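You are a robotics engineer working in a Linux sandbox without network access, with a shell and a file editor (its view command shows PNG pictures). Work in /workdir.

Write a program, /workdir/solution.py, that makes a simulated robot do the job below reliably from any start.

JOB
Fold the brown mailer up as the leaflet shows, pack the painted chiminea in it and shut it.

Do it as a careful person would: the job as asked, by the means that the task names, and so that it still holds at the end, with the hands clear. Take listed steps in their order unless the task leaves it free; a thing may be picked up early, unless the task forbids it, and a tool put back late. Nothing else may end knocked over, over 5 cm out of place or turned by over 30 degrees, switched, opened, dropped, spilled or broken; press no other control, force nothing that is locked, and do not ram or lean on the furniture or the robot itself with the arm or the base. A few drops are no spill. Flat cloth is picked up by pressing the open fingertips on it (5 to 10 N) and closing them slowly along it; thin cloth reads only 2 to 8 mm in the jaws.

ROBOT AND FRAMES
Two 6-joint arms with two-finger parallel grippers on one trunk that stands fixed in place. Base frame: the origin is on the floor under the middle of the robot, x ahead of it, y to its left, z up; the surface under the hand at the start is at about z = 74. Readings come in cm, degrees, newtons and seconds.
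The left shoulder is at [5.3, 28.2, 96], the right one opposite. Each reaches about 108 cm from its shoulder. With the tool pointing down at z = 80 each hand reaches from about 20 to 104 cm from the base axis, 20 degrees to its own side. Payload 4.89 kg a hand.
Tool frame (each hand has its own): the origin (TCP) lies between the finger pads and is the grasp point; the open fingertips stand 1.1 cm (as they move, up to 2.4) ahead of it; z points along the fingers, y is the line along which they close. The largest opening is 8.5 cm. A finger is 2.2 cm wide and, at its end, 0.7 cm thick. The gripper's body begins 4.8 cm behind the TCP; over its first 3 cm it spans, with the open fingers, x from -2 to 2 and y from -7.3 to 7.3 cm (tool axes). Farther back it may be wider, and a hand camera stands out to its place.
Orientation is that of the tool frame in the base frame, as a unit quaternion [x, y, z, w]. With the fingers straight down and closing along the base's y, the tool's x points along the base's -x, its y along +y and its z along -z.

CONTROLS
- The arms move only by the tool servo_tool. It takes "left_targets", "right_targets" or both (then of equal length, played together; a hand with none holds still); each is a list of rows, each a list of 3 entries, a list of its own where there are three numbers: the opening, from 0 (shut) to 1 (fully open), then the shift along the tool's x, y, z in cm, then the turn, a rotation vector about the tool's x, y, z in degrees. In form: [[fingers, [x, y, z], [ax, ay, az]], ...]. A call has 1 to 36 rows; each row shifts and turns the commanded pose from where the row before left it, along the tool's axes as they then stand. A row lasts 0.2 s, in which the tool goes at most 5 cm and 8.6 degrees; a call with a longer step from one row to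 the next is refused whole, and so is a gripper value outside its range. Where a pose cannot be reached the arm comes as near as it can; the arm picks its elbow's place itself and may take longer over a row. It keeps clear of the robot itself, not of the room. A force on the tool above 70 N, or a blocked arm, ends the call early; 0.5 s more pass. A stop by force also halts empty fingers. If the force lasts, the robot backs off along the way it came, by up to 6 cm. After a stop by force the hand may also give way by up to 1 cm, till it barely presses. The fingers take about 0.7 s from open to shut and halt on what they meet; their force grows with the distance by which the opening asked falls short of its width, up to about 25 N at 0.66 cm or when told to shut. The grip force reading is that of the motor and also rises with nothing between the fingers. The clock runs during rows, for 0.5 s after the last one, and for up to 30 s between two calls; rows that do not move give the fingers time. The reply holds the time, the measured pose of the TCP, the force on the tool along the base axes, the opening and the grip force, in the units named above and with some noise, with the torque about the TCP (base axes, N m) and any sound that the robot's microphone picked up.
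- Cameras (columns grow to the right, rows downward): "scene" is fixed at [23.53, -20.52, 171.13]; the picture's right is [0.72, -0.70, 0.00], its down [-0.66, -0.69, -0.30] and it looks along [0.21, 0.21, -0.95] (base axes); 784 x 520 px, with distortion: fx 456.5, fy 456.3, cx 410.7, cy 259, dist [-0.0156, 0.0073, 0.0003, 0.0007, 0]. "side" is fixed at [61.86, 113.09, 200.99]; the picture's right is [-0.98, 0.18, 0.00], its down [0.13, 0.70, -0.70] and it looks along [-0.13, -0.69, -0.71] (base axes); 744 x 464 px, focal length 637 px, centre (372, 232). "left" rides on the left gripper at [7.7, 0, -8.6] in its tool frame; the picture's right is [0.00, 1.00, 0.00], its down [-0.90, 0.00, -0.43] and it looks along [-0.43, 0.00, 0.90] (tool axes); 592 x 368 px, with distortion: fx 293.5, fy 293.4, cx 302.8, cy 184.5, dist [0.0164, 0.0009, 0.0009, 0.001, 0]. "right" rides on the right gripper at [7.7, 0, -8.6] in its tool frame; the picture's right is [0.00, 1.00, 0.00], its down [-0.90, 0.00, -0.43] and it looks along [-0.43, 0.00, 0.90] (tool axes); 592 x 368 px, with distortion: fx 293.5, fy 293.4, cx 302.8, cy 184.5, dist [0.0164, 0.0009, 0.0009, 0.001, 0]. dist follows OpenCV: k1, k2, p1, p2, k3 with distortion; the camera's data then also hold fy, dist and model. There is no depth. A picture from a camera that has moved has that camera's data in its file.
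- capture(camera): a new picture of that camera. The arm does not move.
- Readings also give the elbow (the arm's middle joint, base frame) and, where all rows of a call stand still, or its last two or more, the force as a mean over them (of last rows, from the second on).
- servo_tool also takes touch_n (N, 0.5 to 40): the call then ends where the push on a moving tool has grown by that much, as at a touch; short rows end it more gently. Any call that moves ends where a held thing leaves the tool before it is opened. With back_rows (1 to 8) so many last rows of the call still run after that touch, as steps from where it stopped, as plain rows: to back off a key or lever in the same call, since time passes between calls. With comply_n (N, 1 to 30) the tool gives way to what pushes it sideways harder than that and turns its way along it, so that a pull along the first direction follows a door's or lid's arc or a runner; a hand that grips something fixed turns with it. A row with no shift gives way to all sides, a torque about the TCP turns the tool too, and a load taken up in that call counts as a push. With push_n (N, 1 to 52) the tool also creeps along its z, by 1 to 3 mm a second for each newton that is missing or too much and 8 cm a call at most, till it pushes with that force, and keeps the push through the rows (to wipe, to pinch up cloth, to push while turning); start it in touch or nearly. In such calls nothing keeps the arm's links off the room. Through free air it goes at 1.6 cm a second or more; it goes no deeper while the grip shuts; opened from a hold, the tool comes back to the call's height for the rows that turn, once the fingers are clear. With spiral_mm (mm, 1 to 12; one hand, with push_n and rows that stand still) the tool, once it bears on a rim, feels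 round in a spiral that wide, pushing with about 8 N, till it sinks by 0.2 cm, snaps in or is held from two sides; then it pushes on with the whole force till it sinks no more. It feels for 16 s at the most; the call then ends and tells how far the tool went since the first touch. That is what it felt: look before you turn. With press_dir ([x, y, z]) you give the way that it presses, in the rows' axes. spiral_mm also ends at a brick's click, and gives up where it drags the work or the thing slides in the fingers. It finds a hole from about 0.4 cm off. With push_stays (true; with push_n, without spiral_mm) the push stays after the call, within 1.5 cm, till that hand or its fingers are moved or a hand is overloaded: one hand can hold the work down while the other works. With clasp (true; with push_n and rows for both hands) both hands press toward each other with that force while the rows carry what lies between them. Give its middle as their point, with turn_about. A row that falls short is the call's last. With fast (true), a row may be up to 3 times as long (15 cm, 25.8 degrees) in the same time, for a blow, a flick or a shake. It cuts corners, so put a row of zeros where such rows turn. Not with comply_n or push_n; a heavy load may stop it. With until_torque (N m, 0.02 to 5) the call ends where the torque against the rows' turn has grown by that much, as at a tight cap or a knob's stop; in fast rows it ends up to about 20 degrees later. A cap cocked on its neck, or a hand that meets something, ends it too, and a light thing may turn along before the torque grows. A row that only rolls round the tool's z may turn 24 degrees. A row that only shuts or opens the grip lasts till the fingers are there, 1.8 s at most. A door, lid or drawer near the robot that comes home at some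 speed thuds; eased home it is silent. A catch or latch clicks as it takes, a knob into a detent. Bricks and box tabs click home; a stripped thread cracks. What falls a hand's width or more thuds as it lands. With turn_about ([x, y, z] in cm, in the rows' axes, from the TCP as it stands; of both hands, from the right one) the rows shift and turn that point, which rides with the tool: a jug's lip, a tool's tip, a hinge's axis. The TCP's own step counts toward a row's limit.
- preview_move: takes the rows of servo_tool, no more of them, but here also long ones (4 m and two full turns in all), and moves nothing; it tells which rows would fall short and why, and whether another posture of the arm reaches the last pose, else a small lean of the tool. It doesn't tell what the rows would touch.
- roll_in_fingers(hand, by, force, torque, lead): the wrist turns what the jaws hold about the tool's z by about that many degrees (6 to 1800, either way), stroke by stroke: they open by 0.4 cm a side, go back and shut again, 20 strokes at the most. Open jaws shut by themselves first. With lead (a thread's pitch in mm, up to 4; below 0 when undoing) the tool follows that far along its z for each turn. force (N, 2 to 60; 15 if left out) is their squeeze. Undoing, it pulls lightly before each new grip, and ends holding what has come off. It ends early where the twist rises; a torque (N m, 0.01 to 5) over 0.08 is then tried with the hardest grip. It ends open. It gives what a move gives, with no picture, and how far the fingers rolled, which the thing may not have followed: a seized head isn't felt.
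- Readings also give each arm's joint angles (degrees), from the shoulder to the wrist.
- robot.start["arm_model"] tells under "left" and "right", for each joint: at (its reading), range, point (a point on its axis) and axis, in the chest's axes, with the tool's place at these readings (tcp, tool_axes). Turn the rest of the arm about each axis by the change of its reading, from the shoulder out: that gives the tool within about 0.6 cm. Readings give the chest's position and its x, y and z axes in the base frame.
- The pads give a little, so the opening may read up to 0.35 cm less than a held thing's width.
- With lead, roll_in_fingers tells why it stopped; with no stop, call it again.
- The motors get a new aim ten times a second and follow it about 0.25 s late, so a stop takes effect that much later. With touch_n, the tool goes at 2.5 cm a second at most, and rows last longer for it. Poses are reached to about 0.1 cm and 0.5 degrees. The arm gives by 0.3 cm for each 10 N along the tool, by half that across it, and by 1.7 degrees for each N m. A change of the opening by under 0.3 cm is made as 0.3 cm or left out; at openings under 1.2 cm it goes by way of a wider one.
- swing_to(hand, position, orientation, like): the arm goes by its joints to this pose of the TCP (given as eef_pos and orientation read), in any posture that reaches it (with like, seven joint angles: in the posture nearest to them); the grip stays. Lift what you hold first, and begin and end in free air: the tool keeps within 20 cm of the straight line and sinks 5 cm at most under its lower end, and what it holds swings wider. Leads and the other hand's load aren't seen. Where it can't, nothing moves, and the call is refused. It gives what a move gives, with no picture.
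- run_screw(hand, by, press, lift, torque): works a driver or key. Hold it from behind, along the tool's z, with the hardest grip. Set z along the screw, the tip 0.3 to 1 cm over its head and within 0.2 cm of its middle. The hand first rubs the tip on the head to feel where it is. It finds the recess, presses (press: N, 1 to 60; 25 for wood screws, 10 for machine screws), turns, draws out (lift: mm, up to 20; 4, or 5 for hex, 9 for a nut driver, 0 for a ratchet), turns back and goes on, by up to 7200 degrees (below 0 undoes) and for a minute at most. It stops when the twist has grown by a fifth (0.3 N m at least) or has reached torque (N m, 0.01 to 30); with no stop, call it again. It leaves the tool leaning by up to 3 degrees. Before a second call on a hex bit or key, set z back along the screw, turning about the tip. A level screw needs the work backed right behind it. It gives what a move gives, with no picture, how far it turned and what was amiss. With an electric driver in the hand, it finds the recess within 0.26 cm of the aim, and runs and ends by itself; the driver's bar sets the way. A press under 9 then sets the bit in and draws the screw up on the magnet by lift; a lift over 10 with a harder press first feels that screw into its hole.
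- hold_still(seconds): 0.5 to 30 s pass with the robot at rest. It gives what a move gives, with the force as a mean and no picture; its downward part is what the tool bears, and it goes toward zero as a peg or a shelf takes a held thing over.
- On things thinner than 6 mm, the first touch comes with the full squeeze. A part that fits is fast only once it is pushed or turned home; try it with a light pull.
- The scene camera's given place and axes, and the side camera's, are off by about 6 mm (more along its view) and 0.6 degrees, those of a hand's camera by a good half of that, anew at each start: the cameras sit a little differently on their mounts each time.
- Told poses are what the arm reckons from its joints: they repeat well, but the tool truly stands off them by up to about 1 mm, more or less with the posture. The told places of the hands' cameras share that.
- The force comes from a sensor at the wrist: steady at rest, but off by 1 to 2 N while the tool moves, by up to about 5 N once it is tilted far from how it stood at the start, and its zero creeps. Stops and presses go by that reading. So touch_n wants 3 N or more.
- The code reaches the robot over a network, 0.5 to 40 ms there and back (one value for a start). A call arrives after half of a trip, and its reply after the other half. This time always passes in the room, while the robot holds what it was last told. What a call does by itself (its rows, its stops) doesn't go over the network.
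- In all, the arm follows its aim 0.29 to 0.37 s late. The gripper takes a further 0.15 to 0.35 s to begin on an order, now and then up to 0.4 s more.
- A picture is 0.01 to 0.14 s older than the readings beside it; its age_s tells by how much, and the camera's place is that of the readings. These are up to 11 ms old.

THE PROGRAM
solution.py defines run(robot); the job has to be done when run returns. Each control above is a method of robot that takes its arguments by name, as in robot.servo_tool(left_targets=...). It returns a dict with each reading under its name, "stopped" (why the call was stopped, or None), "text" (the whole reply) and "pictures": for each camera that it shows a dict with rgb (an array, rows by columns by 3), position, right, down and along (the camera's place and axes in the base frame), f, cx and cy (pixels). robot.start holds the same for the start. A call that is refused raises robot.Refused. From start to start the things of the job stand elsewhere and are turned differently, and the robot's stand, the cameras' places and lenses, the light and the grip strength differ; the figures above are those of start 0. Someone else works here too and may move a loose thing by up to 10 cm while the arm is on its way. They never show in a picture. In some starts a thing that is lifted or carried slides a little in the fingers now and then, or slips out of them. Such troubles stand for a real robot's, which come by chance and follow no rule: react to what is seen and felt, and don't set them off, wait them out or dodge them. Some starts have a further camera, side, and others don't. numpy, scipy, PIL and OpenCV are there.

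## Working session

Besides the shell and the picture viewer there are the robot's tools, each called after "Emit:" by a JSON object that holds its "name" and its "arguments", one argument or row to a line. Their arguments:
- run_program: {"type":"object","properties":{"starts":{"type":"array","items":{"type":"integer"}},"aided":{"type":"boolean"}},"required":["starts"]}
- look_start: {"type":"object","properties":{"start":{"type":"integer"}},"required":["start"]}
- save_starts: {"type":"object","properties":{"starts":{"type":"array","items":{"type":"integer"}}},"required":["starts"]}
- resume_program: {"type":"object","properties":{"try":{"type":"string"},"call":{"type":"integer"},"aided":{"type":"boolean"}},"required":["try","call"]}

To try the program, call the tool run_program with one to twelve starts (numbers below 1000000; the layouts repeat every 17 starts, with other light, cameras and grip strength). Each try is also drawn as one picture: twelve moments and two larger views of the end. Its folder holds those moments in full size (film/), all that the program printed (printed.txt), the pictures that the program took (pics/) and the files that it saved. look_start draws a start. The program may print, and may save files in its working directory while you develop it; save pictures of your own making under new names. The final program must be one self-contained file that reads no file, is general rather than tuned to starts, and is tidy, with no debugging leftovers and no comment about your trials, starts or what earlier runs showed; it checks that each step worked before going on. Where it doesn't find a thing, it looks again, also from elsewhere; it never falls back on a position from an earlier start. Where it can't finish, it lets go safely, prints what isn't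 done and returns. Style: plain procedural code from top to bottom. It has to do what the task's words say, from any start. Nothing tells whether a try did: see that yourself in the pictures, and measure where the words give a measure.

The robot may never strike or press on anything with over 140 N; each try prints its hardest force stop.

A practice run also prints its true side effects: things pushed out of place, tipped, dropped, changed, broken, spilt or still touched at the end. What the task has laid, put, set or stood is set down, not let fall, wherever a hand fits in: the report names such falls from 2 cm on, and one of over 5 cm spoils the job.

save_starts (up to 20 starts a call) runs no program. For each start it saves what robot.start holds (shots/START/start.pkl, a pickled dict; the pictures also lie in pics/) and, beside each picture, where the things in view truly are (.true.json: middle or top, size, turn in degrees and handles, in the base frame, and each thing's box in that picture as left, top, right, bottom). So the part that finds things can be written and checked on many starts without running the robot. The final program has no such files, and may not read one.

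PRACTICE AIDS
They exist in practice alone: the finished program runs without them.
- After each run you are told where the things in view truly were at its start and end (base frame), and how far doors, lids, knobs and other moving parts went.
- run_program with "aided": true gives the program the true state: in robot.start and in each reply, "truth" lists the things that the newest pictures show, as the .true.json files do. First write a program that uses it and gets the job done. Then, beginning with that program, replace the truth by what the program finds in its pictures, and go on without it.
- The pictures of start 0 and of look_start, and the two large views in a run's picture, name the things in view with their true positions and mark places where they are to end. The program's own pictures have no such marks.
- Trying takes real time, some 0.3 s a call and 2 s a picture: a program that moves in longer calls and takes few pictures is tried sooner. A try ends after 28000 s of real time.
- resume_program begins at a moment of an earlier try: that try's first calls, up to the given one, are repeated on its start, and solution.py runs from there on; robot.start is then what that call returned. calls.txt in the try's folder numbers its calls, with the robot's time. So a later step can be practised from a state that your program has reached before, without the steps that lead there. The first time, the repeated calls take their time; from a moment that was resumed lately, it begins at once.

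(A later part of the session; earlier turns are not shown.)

```bash
cd /workdir && wc dev/p1_base.py dev/p2_see.py dev/p3_fold.py && cat dev/p1_base.py
```

```text
  240  1209  9223 dev/p1_base.py
  351  2297 17869 dev/p2_see.py
  612  3766 27387 dev/p3_fold.py
 1203  7272 54479 total
"""Folds the brown mailer, packs the chiminea in it and shuts it.

Lengths are in cm and angles in degrees. The box frame has its origin on the table under the middle of
the mailer's floor, X toward the right side flap, Y toward the lid and Z up. A pose is the tuple
(TCP position, tool axes, opening in cm), in the base frame.
"""
import cv2
import numpy as np
from scipy.spatial.transform import Rotation

TABLE = 74.0
OPEN = 8.5
UP = np.array([0., 0., 1.])
DOWN = np.diag([-1., 1., -1.])
CAMERA = np.array([7.7, 0., -8.6])
HAND = {1: 'right', -1: 'left'}

# Half the floor's length and width, the walls' height and the lid's depth, from crease to crease.
LONG, WIDE, HIGH, DEEP = 8.33, 5.13, 5.11, 9.95

# The mailer is folded with its lid away from the robot, where both hands reach all round it.
WORK_X, WORK_Y, WORK_YAW = 46., 10., -90.

S = {}      # the robot, its last reply, each hand's commanded pose and the map of the table
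FIT = {}    # the mailer's place and folds and the right camera's mounting error, as last seen


# ---------------------------------------------------------------- geometry

def vec(*values):
    return np.array(values, float)


def sin(angle):
    return np.sin(np.radians(angle))


def cos(angle):
    return np.cos(np.radians(angle))


def toward(azimuth):
    return vec(cos(azimuth), sin(azimuth), 0)


def turn(rotation_vector):
    return Rotation.from_rotvec(rotation_vector, degrees=True).as_matrix()


def box_axes():
    return turn(UP * FIT['yaw'])


def in_base(point):
    return vec(FIT['x'], FIT['y'], TABLE) + box_axes() @ vec(*point)


def in_box(point):
    return (point - in_base((0, 0, 0))) @ box_axes()


def tool(lean=0., azimuth=0., twist=0.):
    """Tool axes with the fingers down, twisted about the vertical, the body leaning toward the azimuth."""
    return turn(toward(azimuth + 90) * lean) @ turn(UP * twist) @ DOWN


def lean_and_twist(axes):
    """The inverse of tool: the lean as a level rotation vector, with the twist as the third entry."""
    swing = Rotation.align_vectors([-axes[:, 2]], [UP])[0]
    level = swing.as_matrix().T @ axes
    return swing.as_rotvec(degrees=True) + UP * np.degrees(np.arctan2(-level[1, 0], -level[0, 0]))


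def finger_length(width):
    """How far the fingertips stand ahead of the TCP."""
    return np.interp(width / OPEN, (0, .1, .25, .5, .75, 1), (2.38, 2.43, 2.42, 2.24, 1.79, 1.09))


def at(point, axes, width=0.):
    """The pose with the middle of the fingertips at a point; point and axes are in the box frame."""
    axes = box_axes() @ axes
    return in_base(point) - axes[:, 2] * finger_length(width), axes, width


def edgewise(point, azimuth, lean=0., width=0., out=0.):
    """The pose leaning and closing along the azimuth, camera toward the robot, in which the point lies
    on the line of the fingertips, `out` toward the azimuth from its middle."""
    twist = (azimuth + FIT['yaw'] + 190) % 180 - 100 - FIT['yaw']
    along = toward(azimuth) * cos(lean) - UP * sin(lean)
    return at(vec(*point) - along * out, tool(lean, azimuth, twist), width)


def shifted(pose, shift, width=None):
    return pose[0] + shift, pose[1], pose[2] if width is None else width


# ---------------------------------------------------------------- motion

def call(name, **arguments):
    reply = getattr(S['robot'], name)(**arguments)
    if 'right_eef_pos' in reply:
        S['reply'] = reply
    if 'click' in reply['text']:
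        S['clicked'] = True
    return reply


def grip_width(hand):
    return S['reply'][hand + '_grip_width']


def force(hand):
    """The force on the tool, in the box's axes."""
    reply = S['reply']
    return vec(*reply.get(hand + '_mean force', reply[hand + '_contact_force'])) @ box_axes()


def resync(hand):
    """Takes the measured pose as the one that the next move starts from."""
    reply = S['reply']
    width = S[hand][2] if hand in S else min(grip_width(hand), OPEN)
    S[hand] = vec(*reply[hand + '_eef_pos']), Rotation.from_quat(reply[hand + '_orientation']).as_matrix(), width


def fingertips(hand):
    """The measured middle of the fingertips, in the box frame."""
    axes = Rotation.from_quat(S['reply'][hand + '_orientation']).as_matrix()
    return in_box(vec(*S['reply'][hand + '_eef_pos']) + axes[:, 2] * finger_length(S[hand][2]))


def subdivide(start, path, step, swing):
    """The poses of single rows along a path. The twist never passes the far side, where the wrist ends."""
    poses = []
    for end in path:
        a, b = lean_and_twist(start[1]), lean_and_twist(end[1])
        angle = np.linalg.norm((b - a)[:2]) + abs((b - a)[2])
        count = int(np.ceil(max(np.linalg.norm(end[0] - start[0]) / step, angle / swing, 1) - 1e-3))
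        for share in np.arange(1, count + 1) / count:
            c = a + (b - a) * share
            poses.append((start[0] + (end[0] - start[0]) * share, turn(c * (1, 1, 0)) @ turn(c * UP) @ DOWN, end[2]))
        start = end
    return poses


def move(hand, path, step=4., swing=8., rest=0, carrying=False, **options):
    """Moves a hand through a list of poses. Returns the last reply; raises where the move went wrong."""
    poses = subdivide(S[hand], path, step, swing)
    poses += poses[-1:] * rest
    while poses:
        part, poses = poses[:36], poses[36:]
        rows = []
        for pose in part:
            position, axes, _ = S[hand]
            rotation = Rotation.from_matrix(axes.T @ pose[1]).as_rotvec(degrees=True)
            rows.append([min(pose[2] / OPEN, 1.), ((pose[0] - position) @ axes).tolist(), rotation.tolist()])
            S[hand] = pose
        reply = call('servo_tool', **{hand + '_targets': rows}, **options)
        stopped = 'out of reach' if 'out of reach' in reply['text'] else reply['stopped']
        if stopped or 'push_n' in options:
            resync(hand)
        if stopped and 'as much as was asked' in stopped:
            break
        if stopped and (carrying or 'left the tool' not in stopped):
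            raise RuntimeError('the %s hand was stopped: %s' % (hand, stopped))
        if stopped:
            # Card that slides off a pushing finger also ends the call: go on from the nearest row.
            misses = [np.linalg.norm(pose[0] - S[hand][0]) + 5 * np.linalg.norm(pose[1] - S[hand][1]) for pose in part]
            poses = subdivide(S[hand], part[int(np.argmin(misses)) + 1:] + poses, 4., 8.)
    return reply


def travel(hand, pose, height=14.):
    """Through free air to a pose: up to the height, across, and down."""
    top = max(TABLE + height, pose[0][2])
    path = [shifted(pose, UP * (top - pose[0][2])), pose]
    if S[hand][0][2] < top - .5:
        path.insert(0, shifted(S[hand], UP * (top - S[hand][0][2])))
    move(hand, path, rest=2)
    resync(hand)


def set_grip(hand, width, rest=4):
    """Opens or shuts the fingers in place and returns the opening reached."""
    move(hand, [shifted(S[hand], 0, width)], rest=rest)
    return grip_width(hand)


def rise(hand, by):
    resync(hand)
    move(hand, [shifted(S[hand], UP * by)], rest=2)
    resync(hand)


def go_aside(hand):
    """Lifts a hand clear of the mailer and waits with it on its own side."""
    resync(hand)
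    place = vec(42, FIT['y'] + (36 if hand == 'left' else -30), TABLE + 24)
    if np.linalg.norm(S[hand][0] - place) > 3:
        lifted = shifted(S[hand], UP * max(TABLE + 15 - S[hand][0][2], 0))
        move(hand, [lifted, (place, DOWN, S[hand][2])], rest=2)
        resync(hand)


def feel_for(hand, pose, step=.25, newtons=5):
    """Moves slowly toward a pose and tells whether something was touched on the way."""
    return bool(move(hand, [pose], step, touch_n=newtons)['stopped'])


def keep_pressing(hand, newtons):
    """Presses down on what the fingertips touch, and goes on doing so until the hand is moved."""
    move(hand, [S[hand]], rest=6, push_n=newtons, push_stays=True, press_dir=(-UP @ S[hand][1]).tolist())
    if force(hand)[2] < newtons / 2:
        raise RuntimeError('the %s hand slid off the card' % hand)


def hold_down(hand, pose, newtons, look=True):
    """Sets the fingertips on the card at this pose and leaves them pressing it to the table."""
    travel(hand, shifted(pose, UP * 6.5))
    if look:
        confirm_place(hand)
    if feel_for(hand, shifted(pose, UP * 1.2), .5, 6) or not feel_for(hand, shifted(pose, -UP * .4), .15, 3):
        raise RuntimeError('the %s hand did not meet the card where it was seen' % hand)
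    keep_pressing(hand, newtons)


def free_hands():
    """Lets go of whatever card the hands hold or press, and takes them aside."""
    for hand in sorted(HAND.values(), key=lambda name: -S[name][0][2]):
        for _ in range(2):
            try:
                resync(hand)
                if fingertips(hand)[2] < 21:
                    if grip_width(hand) > .15:
                        set_grip(hand, min(grip_width(hand) + 1.5, OPEN))
                    back = shifted(S[hand], UP - 5 * S[hand][1][:, 2])
                    move(hand, [back, shifted(back, UP * max(TABLE + 23 - back[0][2], 0))], 2., rest=2)
                go_aside(hand)
                break
            except (RuntimeError, S['robot'].Refused) as error:
                print(error)
```

```bash
cd /workdir && cat dev/p2_see.py
```

```text
# ---------------------------------------------------------------- the mailer's shape

def list_panels():
    """Name -> (parent, point on the crease, axis of the fold, outline), all as on the flat blank."""
    def rectangle(x0, x1, y0, y1):
        return [(x0, y0), (x1, y0), (x1, y1), (x0, y1)]

    tuck = [(6.7, 20.19), (6.7, 22.7), (6.2, 23.85), (4.9, 24.6)]
    panels = {
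        'floor': (None, (0, 0), (1, 0), rectangle(-LONG, LONG, -WIDE, WIDE)),
        'front': ('floor', (0, -WIDE), (-1, 0), rectangle(-7.97, 7.97, -10.24, -WIDE)),
        'back': ('floor', (0, WIDE), (1, 0), rectangle(-7.97, 7.97, WIDE, 10.24)),
        'lid': ('back', (0, 10.24), (1, 0), rectangle(-7.2, 7.2, 10.24, 20.19)),
        'tuck': ('lid', (0, 20.19), (1, 0), tuck + [(-x, y) for x, y in tuck[::-1]]),
    }
    ear = [(7.97, 5.5), (12.73, 5.5), (12.73, 8.35), (10.25, 9.85), (7.97, 9.95)]
    wing = [(7.2, 10.4), (8.6, 11), (9.9, 12.3), (11.4, 14.7), (11.4, 18.05), (7.2, 19.5)]
    for side, name in HAND.items():
        for part, parent, outline in (
                ('front ear', 'front', [(x, -y) for x, y in ear]),
                ('back ear', 'back', ear),
                ('wing', 'lid', wing),
                ('outer', 'floor', rectangle(LONG, 13.43, -5.2, 5.2)),
                ('top', name + ' outer', rectangle(13.43, 14.11, -4.8, 4.8)),
                ('inner', name + ' top', [(14.11, -4.8), (19.05, -4.58), (19.05, 4.58), (14.11, 4.8)])):
            outline = [(side * x, y) for x, y in outline]
            panels[name + ' ' + part] = (parent, (outline[0][0], 0), (0, -side), outline)
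    return panels


PANELS = list_panels()
MOUNT = ['pitch', 'pan', 'roll', 'mount right', 'mount down', 'mount along']


def panel_corners(fit):
    """For each panel, the corners of both its faces, in the base frame."""
    frames = {None: (turn(UP * fit['yaw']), vec(fit['x'], fit['y'], TABLE + .14))}
    corners = []
    for name, (parent, crease, axis, outline) in PANELS.items():
        axes, origin = frames[parent]
        folded = axes @ turn(vec(*axis, 0) * fit[name])
        origin = origin + (axes - folded) @ vec(*crease, 0)
        frames[name] = folded, origin
        corners.append(origin + np.array([(x, y, z) for x, y in outline for z in (-.14, .14)]) @ folded.T)
    return corners


def height_of(name):
    """How high the top of a panel stands over the table."""
    return panel_corners(FIT)[list(PANELS).index(name)][:, 2].max() - TABLE


# ---------------------------------------------------------------- pictures

def read_picture(picture, hand):
    """A view: the camera, and maps of warmth (red over blue, relative to the grey of the table), of contrast
    and of what no gripper hides."""
    lens = np.array([[picture['f'], 0, picture['cx']], [0, picture.get('fy', picture['f']), picture['cy']], [0, 0, 1]])
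    rgb = cv2.undistort(np.float32(picture['rgb']), lens, vec(*picture.get('dist', [0] * 5)))
    rgb = cv2.GaussianBlur(rgb, (0, 0), .7) + 4
    warmth, light = np.log(rgb[..., 0] / rgb[..., 2]), rgb.mean(axis=2)
    grey = (abs(warmth) < .33) & (light > .6 * np.percentile(light, 90))
    warmth, light = warmth - np.percentile(warmth[grey], 40), light / np.median(light[grey])
    black = np.uint8((light < .45) & (abs(cv2.blur(warmth, (5, 5))) < .36))
    black = cv2.morphologyEx(black, cv2.MORPH_OPEN, np.ones((7, 7)))
    seen = cv2.dilate(black, cv2.getStructuringElement(cv2.MORPH_ELLIPSE, (27, 27))) == 0
    seen[:5] = seen[-5:] = seen[:, :8] = seen[:, -8:] = False
    level = cv2.GaussianBlur(np.log(light), (0, 0), .8)
    contrast = cv2.blur(np.hypot(cv2.Sobel(level, -1, 1, 0), cv2.Sobel(level, -1, 0, 1)) / 8, (3, 3))
    axes = np.column_stack([picture['right'], picture['down'], picture['along']])
    return {'hand': hand, 'lens': lens, 'position': vec(*picture['position']), 'axes': axes,
            'warmth': warmth, 'contrast': contrast, 'seen': seen}


def snap(hand):
    return read_picture(call('capture', camera=hand)['pictures'][hand], hand)


def photograph(target, distance, lean=0., twist=0.):
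    """A view of a base point through the right hand's camera, which looks straight down at a lean of 25."""
    axes = tool(lean, twist, twist)
    position = target - axes @ (vec(-.43, 0, .9) * distance + CAMERA)
    try:
        travel('right', (position, axes, OPEN))
    except RuntimeError as error:
        print('Looking from short of the planned place: %s' % error)
    return snap('right')


def camera_of(view, fit):
    """The camera's place and axes, corrected by the mounting error where that is known."""
    error = vec(*[fit[name] for name in MOUNT]) * (view['hand'] == 'right')
    return view['position'] + view['axes'] @ error[3:], view['axes'] @ turn(error[:3])


def project(view, points, fit):
    eye, axes = camera_of(view, fit)
    rays = (points - eye) @ axes @ view['lens'].T
    return rays[..., :2] / np.maximum(rays[..., 2:], .5)


def sample(image, pixels):
    return cv2.remap(np.float32(image), np.float32(pixels), None, cv2.INTER_LINEAR)


def grid(middle, half, cell, z=TABLE):
    """Base points of a square, level grid; rows run along y and columns along x."""
    steps = np.arange(-half, half + cell / 2, cell)
    x, y = np.meshgrid(middle[0] + steps, middle[1] + steps)
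    return np.dstack([x, y, np.full_like(x, z)])


def from_above(views, points, channel):
    """A channel at grid points, from the first view that shows each, and which of them any view shows."""
    values, known = np.zeros(points.shape[:2], np.float32), np.zeros(points.shape[:2], bool)
    for view in views:
        pixels = project(view, points, FIT)
        fresh = (sample(view['seen'], pixels) > .99) & ~known
        values[fresh] = sample(view[channel], pixels)[fresh]
        known |= fresh
    return values, known


def fill(shape, point_sets):
    """A mask of the convex hulls of sets of pixels."""
    mask = np.zeros(shape, np.uint8)
    for points in point_sets:
        cv2.fillPoly(mask, [cv2.convexHull(np.int32(np.round(points * 8)))], 1, shift=3)
    return mask


def outlines(view, fit):
    return [project(view, corners, fit) for corners in panel_corners(fit)]


def fit_score(views, fit, names):
    """How well the silhouette covers what is card-coloured and nothing else, in pixels, with a bonus
    for the named panels where their outlines run along edges in the pictures."""
    corners, score = dict(zip(PANELS, panel_corners(fit))), 0
    for view in views:
        inside = (fill(view['seen'].shape, [project(view, each, fit) for each in corners.values()]) > 0) & view['seen']
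        score += np.clip((view['warmth'][inside] - .28) * 7, -1, 1).sum()
        for name in names:
            rim = (corners[name][::2] + corners[name][1::2]) / 2
            points = np.vstack([np.linspace(a, b, int(4 * np.linalg.norm(a - b)) + 2) for a, b in zip(rim, rim[1:])])
            pixels = project(view, points[None], fit)
            score += 2000 * np.mean(np.minimum(sample(view['contrast'], pixels), .1) * sample(view['seen'], pixels))
    return score


# ---------------------------------------------------------------- finding the mailer

def search(views, places, reach):
    """Puts the mailer where its silhouette best matches card on bare ground, within reach of one of
    the places (x, y, yaw)."""
    cell, half = .5, 30
    points = grid((WORK_X, WORK_Y), 60, cell)
    warmth, known = from_above(views, points, 'warmth')
    card = np.float32(np.clip((warmth - .28) * 7, -1, 1) * known)
    eye, found = views[0]['position'], []
    for x, y, yaw in places:
        faces = panel_corners({**FIT, 'x': x, 'y': y, 'yaw': yaw})
        cast = [eye + (face - eye) * (eye[2] - TABLE) / (eye[2] - face[:, 2:]) for face in faces]
        shape = fill((int(2 * half / cell) + 1,) * 2, [(face[:, :2] - (x, y) + half) / cell for face in cast])
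        rim = cv2.dilate(shape, np.ones((13, 13))) - shape
        scores = cv2.matchTemplate(card, np.float32(shape / shape.sum() - rim / rim.sum()), cv2.TM_CCORR)
        middles = points[:len(scores), :len(scores), :2] + half
        scores[abs(middles - (x, y)).max(axis=2) > reach] = -9
        found.append((scores.max(), *middles.reshape(-1, 2)[scores.argmax()], yaw))
    _, FIT['x'], FIT['y'], FIT['yaw'] = max(found)


def match_edges(view, reach):
    """Looks for the card's edge across the silhouette. Returns a matrix that turns the projected corners into
    offsets across it, the offsets at which the edge was found, and the number of places looked at."""
    polygons = outlines(view, FIT)
    corners, covered = np.vstack(polygons), fill(view['seen'].shape, polygons)
    mixes, normals, first = [], [], 0
    for polygon in polygons:
        hull = cv2.convexHull(np.float32(polygon), returnPoints=False)[:, 0]
        for i, j in zip(hull, np.roll(hull, -1)):
            edge = polygon[j] - polygon[i]
            length = np.linalg.norm(edge)
            for along in np.arange(4, min(length - 3, 800), 4):
                mix = np.zeros(len(corners))
                mix[[first + i, first + j]] = 1 - along / length, along / length
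                mixes.append(mix)
                normals.append(vec(edge[1], -edge[0]) / length)
        first += len(polygon)
    mixes, normals = np.array(mixes), np.array(normals)
    offsets = np.arange(-reach - 3, reach + 4)
    lines = (mixes @ corners)[:, None] + normals[:, None] * offsets[:, None]
    usable = (sample(covered, lines[:, offsets >= 2]).max(axis=1) < .1) & (sample(view['seen'], lines).min(axis=1) > .9)
    profile = np.clip(sample(view['warmth'], lines), -.05, .6)
    drop = cv2.filter2D(profile, -1, np.float32([[1, 2, 2, 0, -2, -2, -1]]) / 5)
    peak, rows = 3 + np.argmax(drop[:, 3:-3], axis=1), np.arange(len(drop))
    before, best, after = drop[rows, peak - 1], drop[rows, peak], drop[rows, peak + 1]
    found = usable & (best > .14) & (best > before) & (best >= after)
    offset = offsets[peak] + (after - before) / np.maximum(2 * (2 * best - before - after), 1e-6)
    across = (mixes[:, :, None] * normals[:, None]).reshape(len(mixes), -1)[found]
    return across, across @ corners.ravel() + offset[found], usable.sum()


def refine(views, spreads):
    """Fits the place and the named entries of FIT, each held near its value by its spread, to the card's
    edges. Returns the share of the silhouette along which an edge was found."""
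    spreads = {'x': 3, 'y': 3, 'yaw': 10, **spreads}
    names, spread = list(spreads), vec(*spreads.values())
    prior = vec(*[FIT[name] for name in names])
    for reach in (12, 9, 6, 4, 3, 3):
        slopes, misses, looked = [], [], 0
        for view in views:
            across, offsets, count = match_edges(view, reach)
            now = np.vstack(outlines(view, FIT)).ravel()
            nudged = [np.vstack(outlines(view, {**FIT, name: FIT[name] + .01})).ravel() - now for name in names]
            slopes.append(across @ np.array(nudged).T / .01 * spread)
            misses.append(offsets - across @ now)
            looked += count
        slopes, misses = np.vstack(slopes), np.concatenate(misses)
        strayed = (vec(*[FIT[name] for name in names]) - prior) / spread
        change = np.zeros(len(names))
        for _ in range(5):
            weighted = slopes.T * .5 / (1 + ((misses - slopes @ change) / (reach / 4)) ** 2)
            change = np.linalg.solve(weighted @ slopes + np.eye(len(names)), weighted @ misses - strayed)
        for name, value in zip(names, change * spread):
            FIT[name] += value
    return np.sum(abs(misses - slopes @ change) < 1.5) / max(looked, 60)


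def try_folds(views, names):
    """Turns each named fold to where it fits the pictures best, if that is clearly better than where it stands."""
    for name in names * min(len(names), 2):
        angles = np.append(FIT[name], np.arange(-50, 121, 5))
        scores = vec(*[fit_score(views, {**FIT, name: angle}, [name]) for angle in angles])
        FIT[name] = angles[np.argmax(scores - 20 * (angles != FIT[name]) - abs(angles - FIT[name]) / 2)]


def views_of_mailer(distance=43):
    """Two views of the mailer, from its left and from its right."""
    go_aside('left')
    middle = in_base((0, -1, 0))
    return [photograph(middle, distance, 0, twist) for twist in (-80, 80)]


def inspect(outcomes):
    """Brings FIT up to date from new pictures, given the folds that the last step may have left."""
    guesses = [{**FIT, **outcome} for outcome in [*outcomes, {}]]
    names = [name for name in PANELS if any(name in outcome for outcome in outcomes) and name not in S['locked']]
    loose = {name: 1 if name in S['locked'] else 6 for name in PANELS if guesses[0][name]}
    for distance in (43, 50, 56):
        place = {name: FIT[name] for name in ('x', 'y', 'yaw')}
        around = [vec(*place.values()) + (x, y, yaw) for x in (-9, 0, 9) for y in (-9, 0, 9) for yaw in range(-42, 43, 7)]
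        views = views_of_mailer(distance)
        if guesses[0]['lid'] > 60:
            views.append(photograph(in_base((0, 0, 4)), 36, -40, 80))
        results = []
        for searched in (None, views[1], views[0]):
            for guess in guesses:
                FIT.update(guess, **place)
                if searched:
                    search([searched], around, 6.5)
                refine(views, {})
                try_folds(views, names)
                share = refine(views, loose)
                results.append((share * fit_score(views, FIT, names), share, dict(FIT)))
            _, share, fit = max(results, key=lambda result: result[0])
            if share > .8:
                break
        FIT.update(fit if share > .55 else {**guesses[-1], **place})
        if share > .55 and np.hypot(FIT['x'] - place['x'], FIT['y'] - place['y']) < 5:
            return
    raise RuntimeError('the mailer is not seen clearly')


def confirm_place(hand):
    """A last look, through the hand that has come close, at whether the mailer still lies where it was seen.
    A doubt is settled by the inspection that follows it, so the next approach is not questioned."""
    if S['doubted']:
        return
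    before, corners = dict(FIT), panel_corners(FIT)[0]
    share = refine([snap(hand)], {})
    shift = np.linalg.norm(panel_corners(FIT)[0] - corners, axis=1).max()
    FIT.update(before)
    if share < .3 or shift > 1.35:
        S['doubted'] = True
        raise RuntimeError('the mailer no longer seems to lie where it was seen')


# ---------------------------------------------------------------- the table and the chiminea

def views_of_table(shift=0.):
    spots = ((WORK_X + 4, WORK_Y, 15), (WORK_X + 22, WORK_Y, 0), (WORK_X + 6, WORK_Y - 32, 15))
    return [photograph(vec(x - shift, y + shift, TABLE), 52, lean) for x, y, lean in spots]


def survey():
    """Finds the flat blank, learns the right camera's mounting error from it, and maps the table."""
    for shift in (0, 6, -4):
        FIT.update(dict.fromkeys(MOUNT, 0.))
        go_aside('left')
        views = views_of_table(shift)
        search(views, [(WORK_X, WORK_Y, yaw) for yaw in range(-180, 180, 5)], 40)
        if refine(views, {}) > .4 and refine(views + views_of_mailer(38), dict.fromkeys(MOUNT, .35)) > .7:
            map_table(views)
            return views
    raise RuntimeError('the flat mailer is not found')


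def map_table(views):
    """Notes where the table is bare, apart from the mailer and the chiminea, and how deep it is free."""
    cell = .5
    points = grid((WORK_X + 10, WORK_Y - 15), 45, cell)
    for view in views:
        view['marked'] = cv2.dilate(np.uint8((view['contrast'] > .035) | (abs(cv2.blur(view['warmth'], (5, 5))) > .2)), None)
    marked, known = from_above(views, points, 'marked')
    own = [face[:, :2] for face in panel_corners(FIT)]
    chiminea = find_chiminea(views)
    if chiminea:
        own.append(vec(*[chiminea[0] + 5 * toward(angle) for angle in range(0, 360, 30)])[:, :2])
    own = cv2.dilate(fill(known.shape, [(polygon - points[0, 0, :2]) / cell for polygon in own]), np.ones((9, 9))) > 0
    _, labels, sizes, _ = cv2.connectedComponentsWithStats(np.uint8((marked > .5) & ~own))
    things = (labels > 0) & (sizes[labels, cv2.CC_STAT_AREA] > 40)
    S['points'] = points
    S['room'] = cv2.distanceTransform(np.uint8(~things & (known | own)), cv2.DIST_L2, 5) * cell
    behind = things & (points[..., 0] > WORK_X) & (abs(points[..., 1] - WORK_Y) < 7)
    S['back edge'] = points[behind, 0].min(initial=WORK_X + 40)


def find_chiminea(views):
    """The middle of the blue patch that is most like the lying chiminea and the azimuth of its neck, or None."""
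    found = []
    for view in views:
        eye, axes = camera_of(view, FIT)
        blue = np.uint8(view['warmth'] < -.35)
        for contour in cv2.findContours(blue, cv2.RETR_EXTERNAL, cv2.CHAIN_APPROX_NONE)[0]:
            rays = np.insert(contour[:, 0], 2, 1, axis=1) @ np.linalg.inv(view['lens']).T @ axes.T
            outline = eye + rays * (TABLE + 1.5 - eye[2]) / rays[:, 2:]
            moments = cv2.moments(np.float32(outline[:, :2]))
            if not 15 < moments['m00'] < 60:
                continue
            centroid = vec(moments['m10'], moments['m01'], 0) / moments['m00']
            azimuth = np.degrees(np.arctan2(2 * moments['mu11'], moments['mu20'] - moments['mu02'])) / 2
            local = (outline - centroid) @ turn(UP * azimuth)
            low, high = local.min(axis=0), local.max(axis=0)
            middle = centroid + toward(azimuth) * (low[0] + high[0]) / 2 + UP * TABLE
            unlike = np.linalg.norm((high - low)[:2] - (8.1, 5.4)) + abs(moments['m00'] - 30) / 10
            found.append((unlike, middle, azimuth + 180 * (low[0] + high[0] < 0)))
    unlike, middle, neck = min(found, key=lambda patch: patch[0], default=(9, None, None))
    return (middle, neck) if unlike < 3.5 else None
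```

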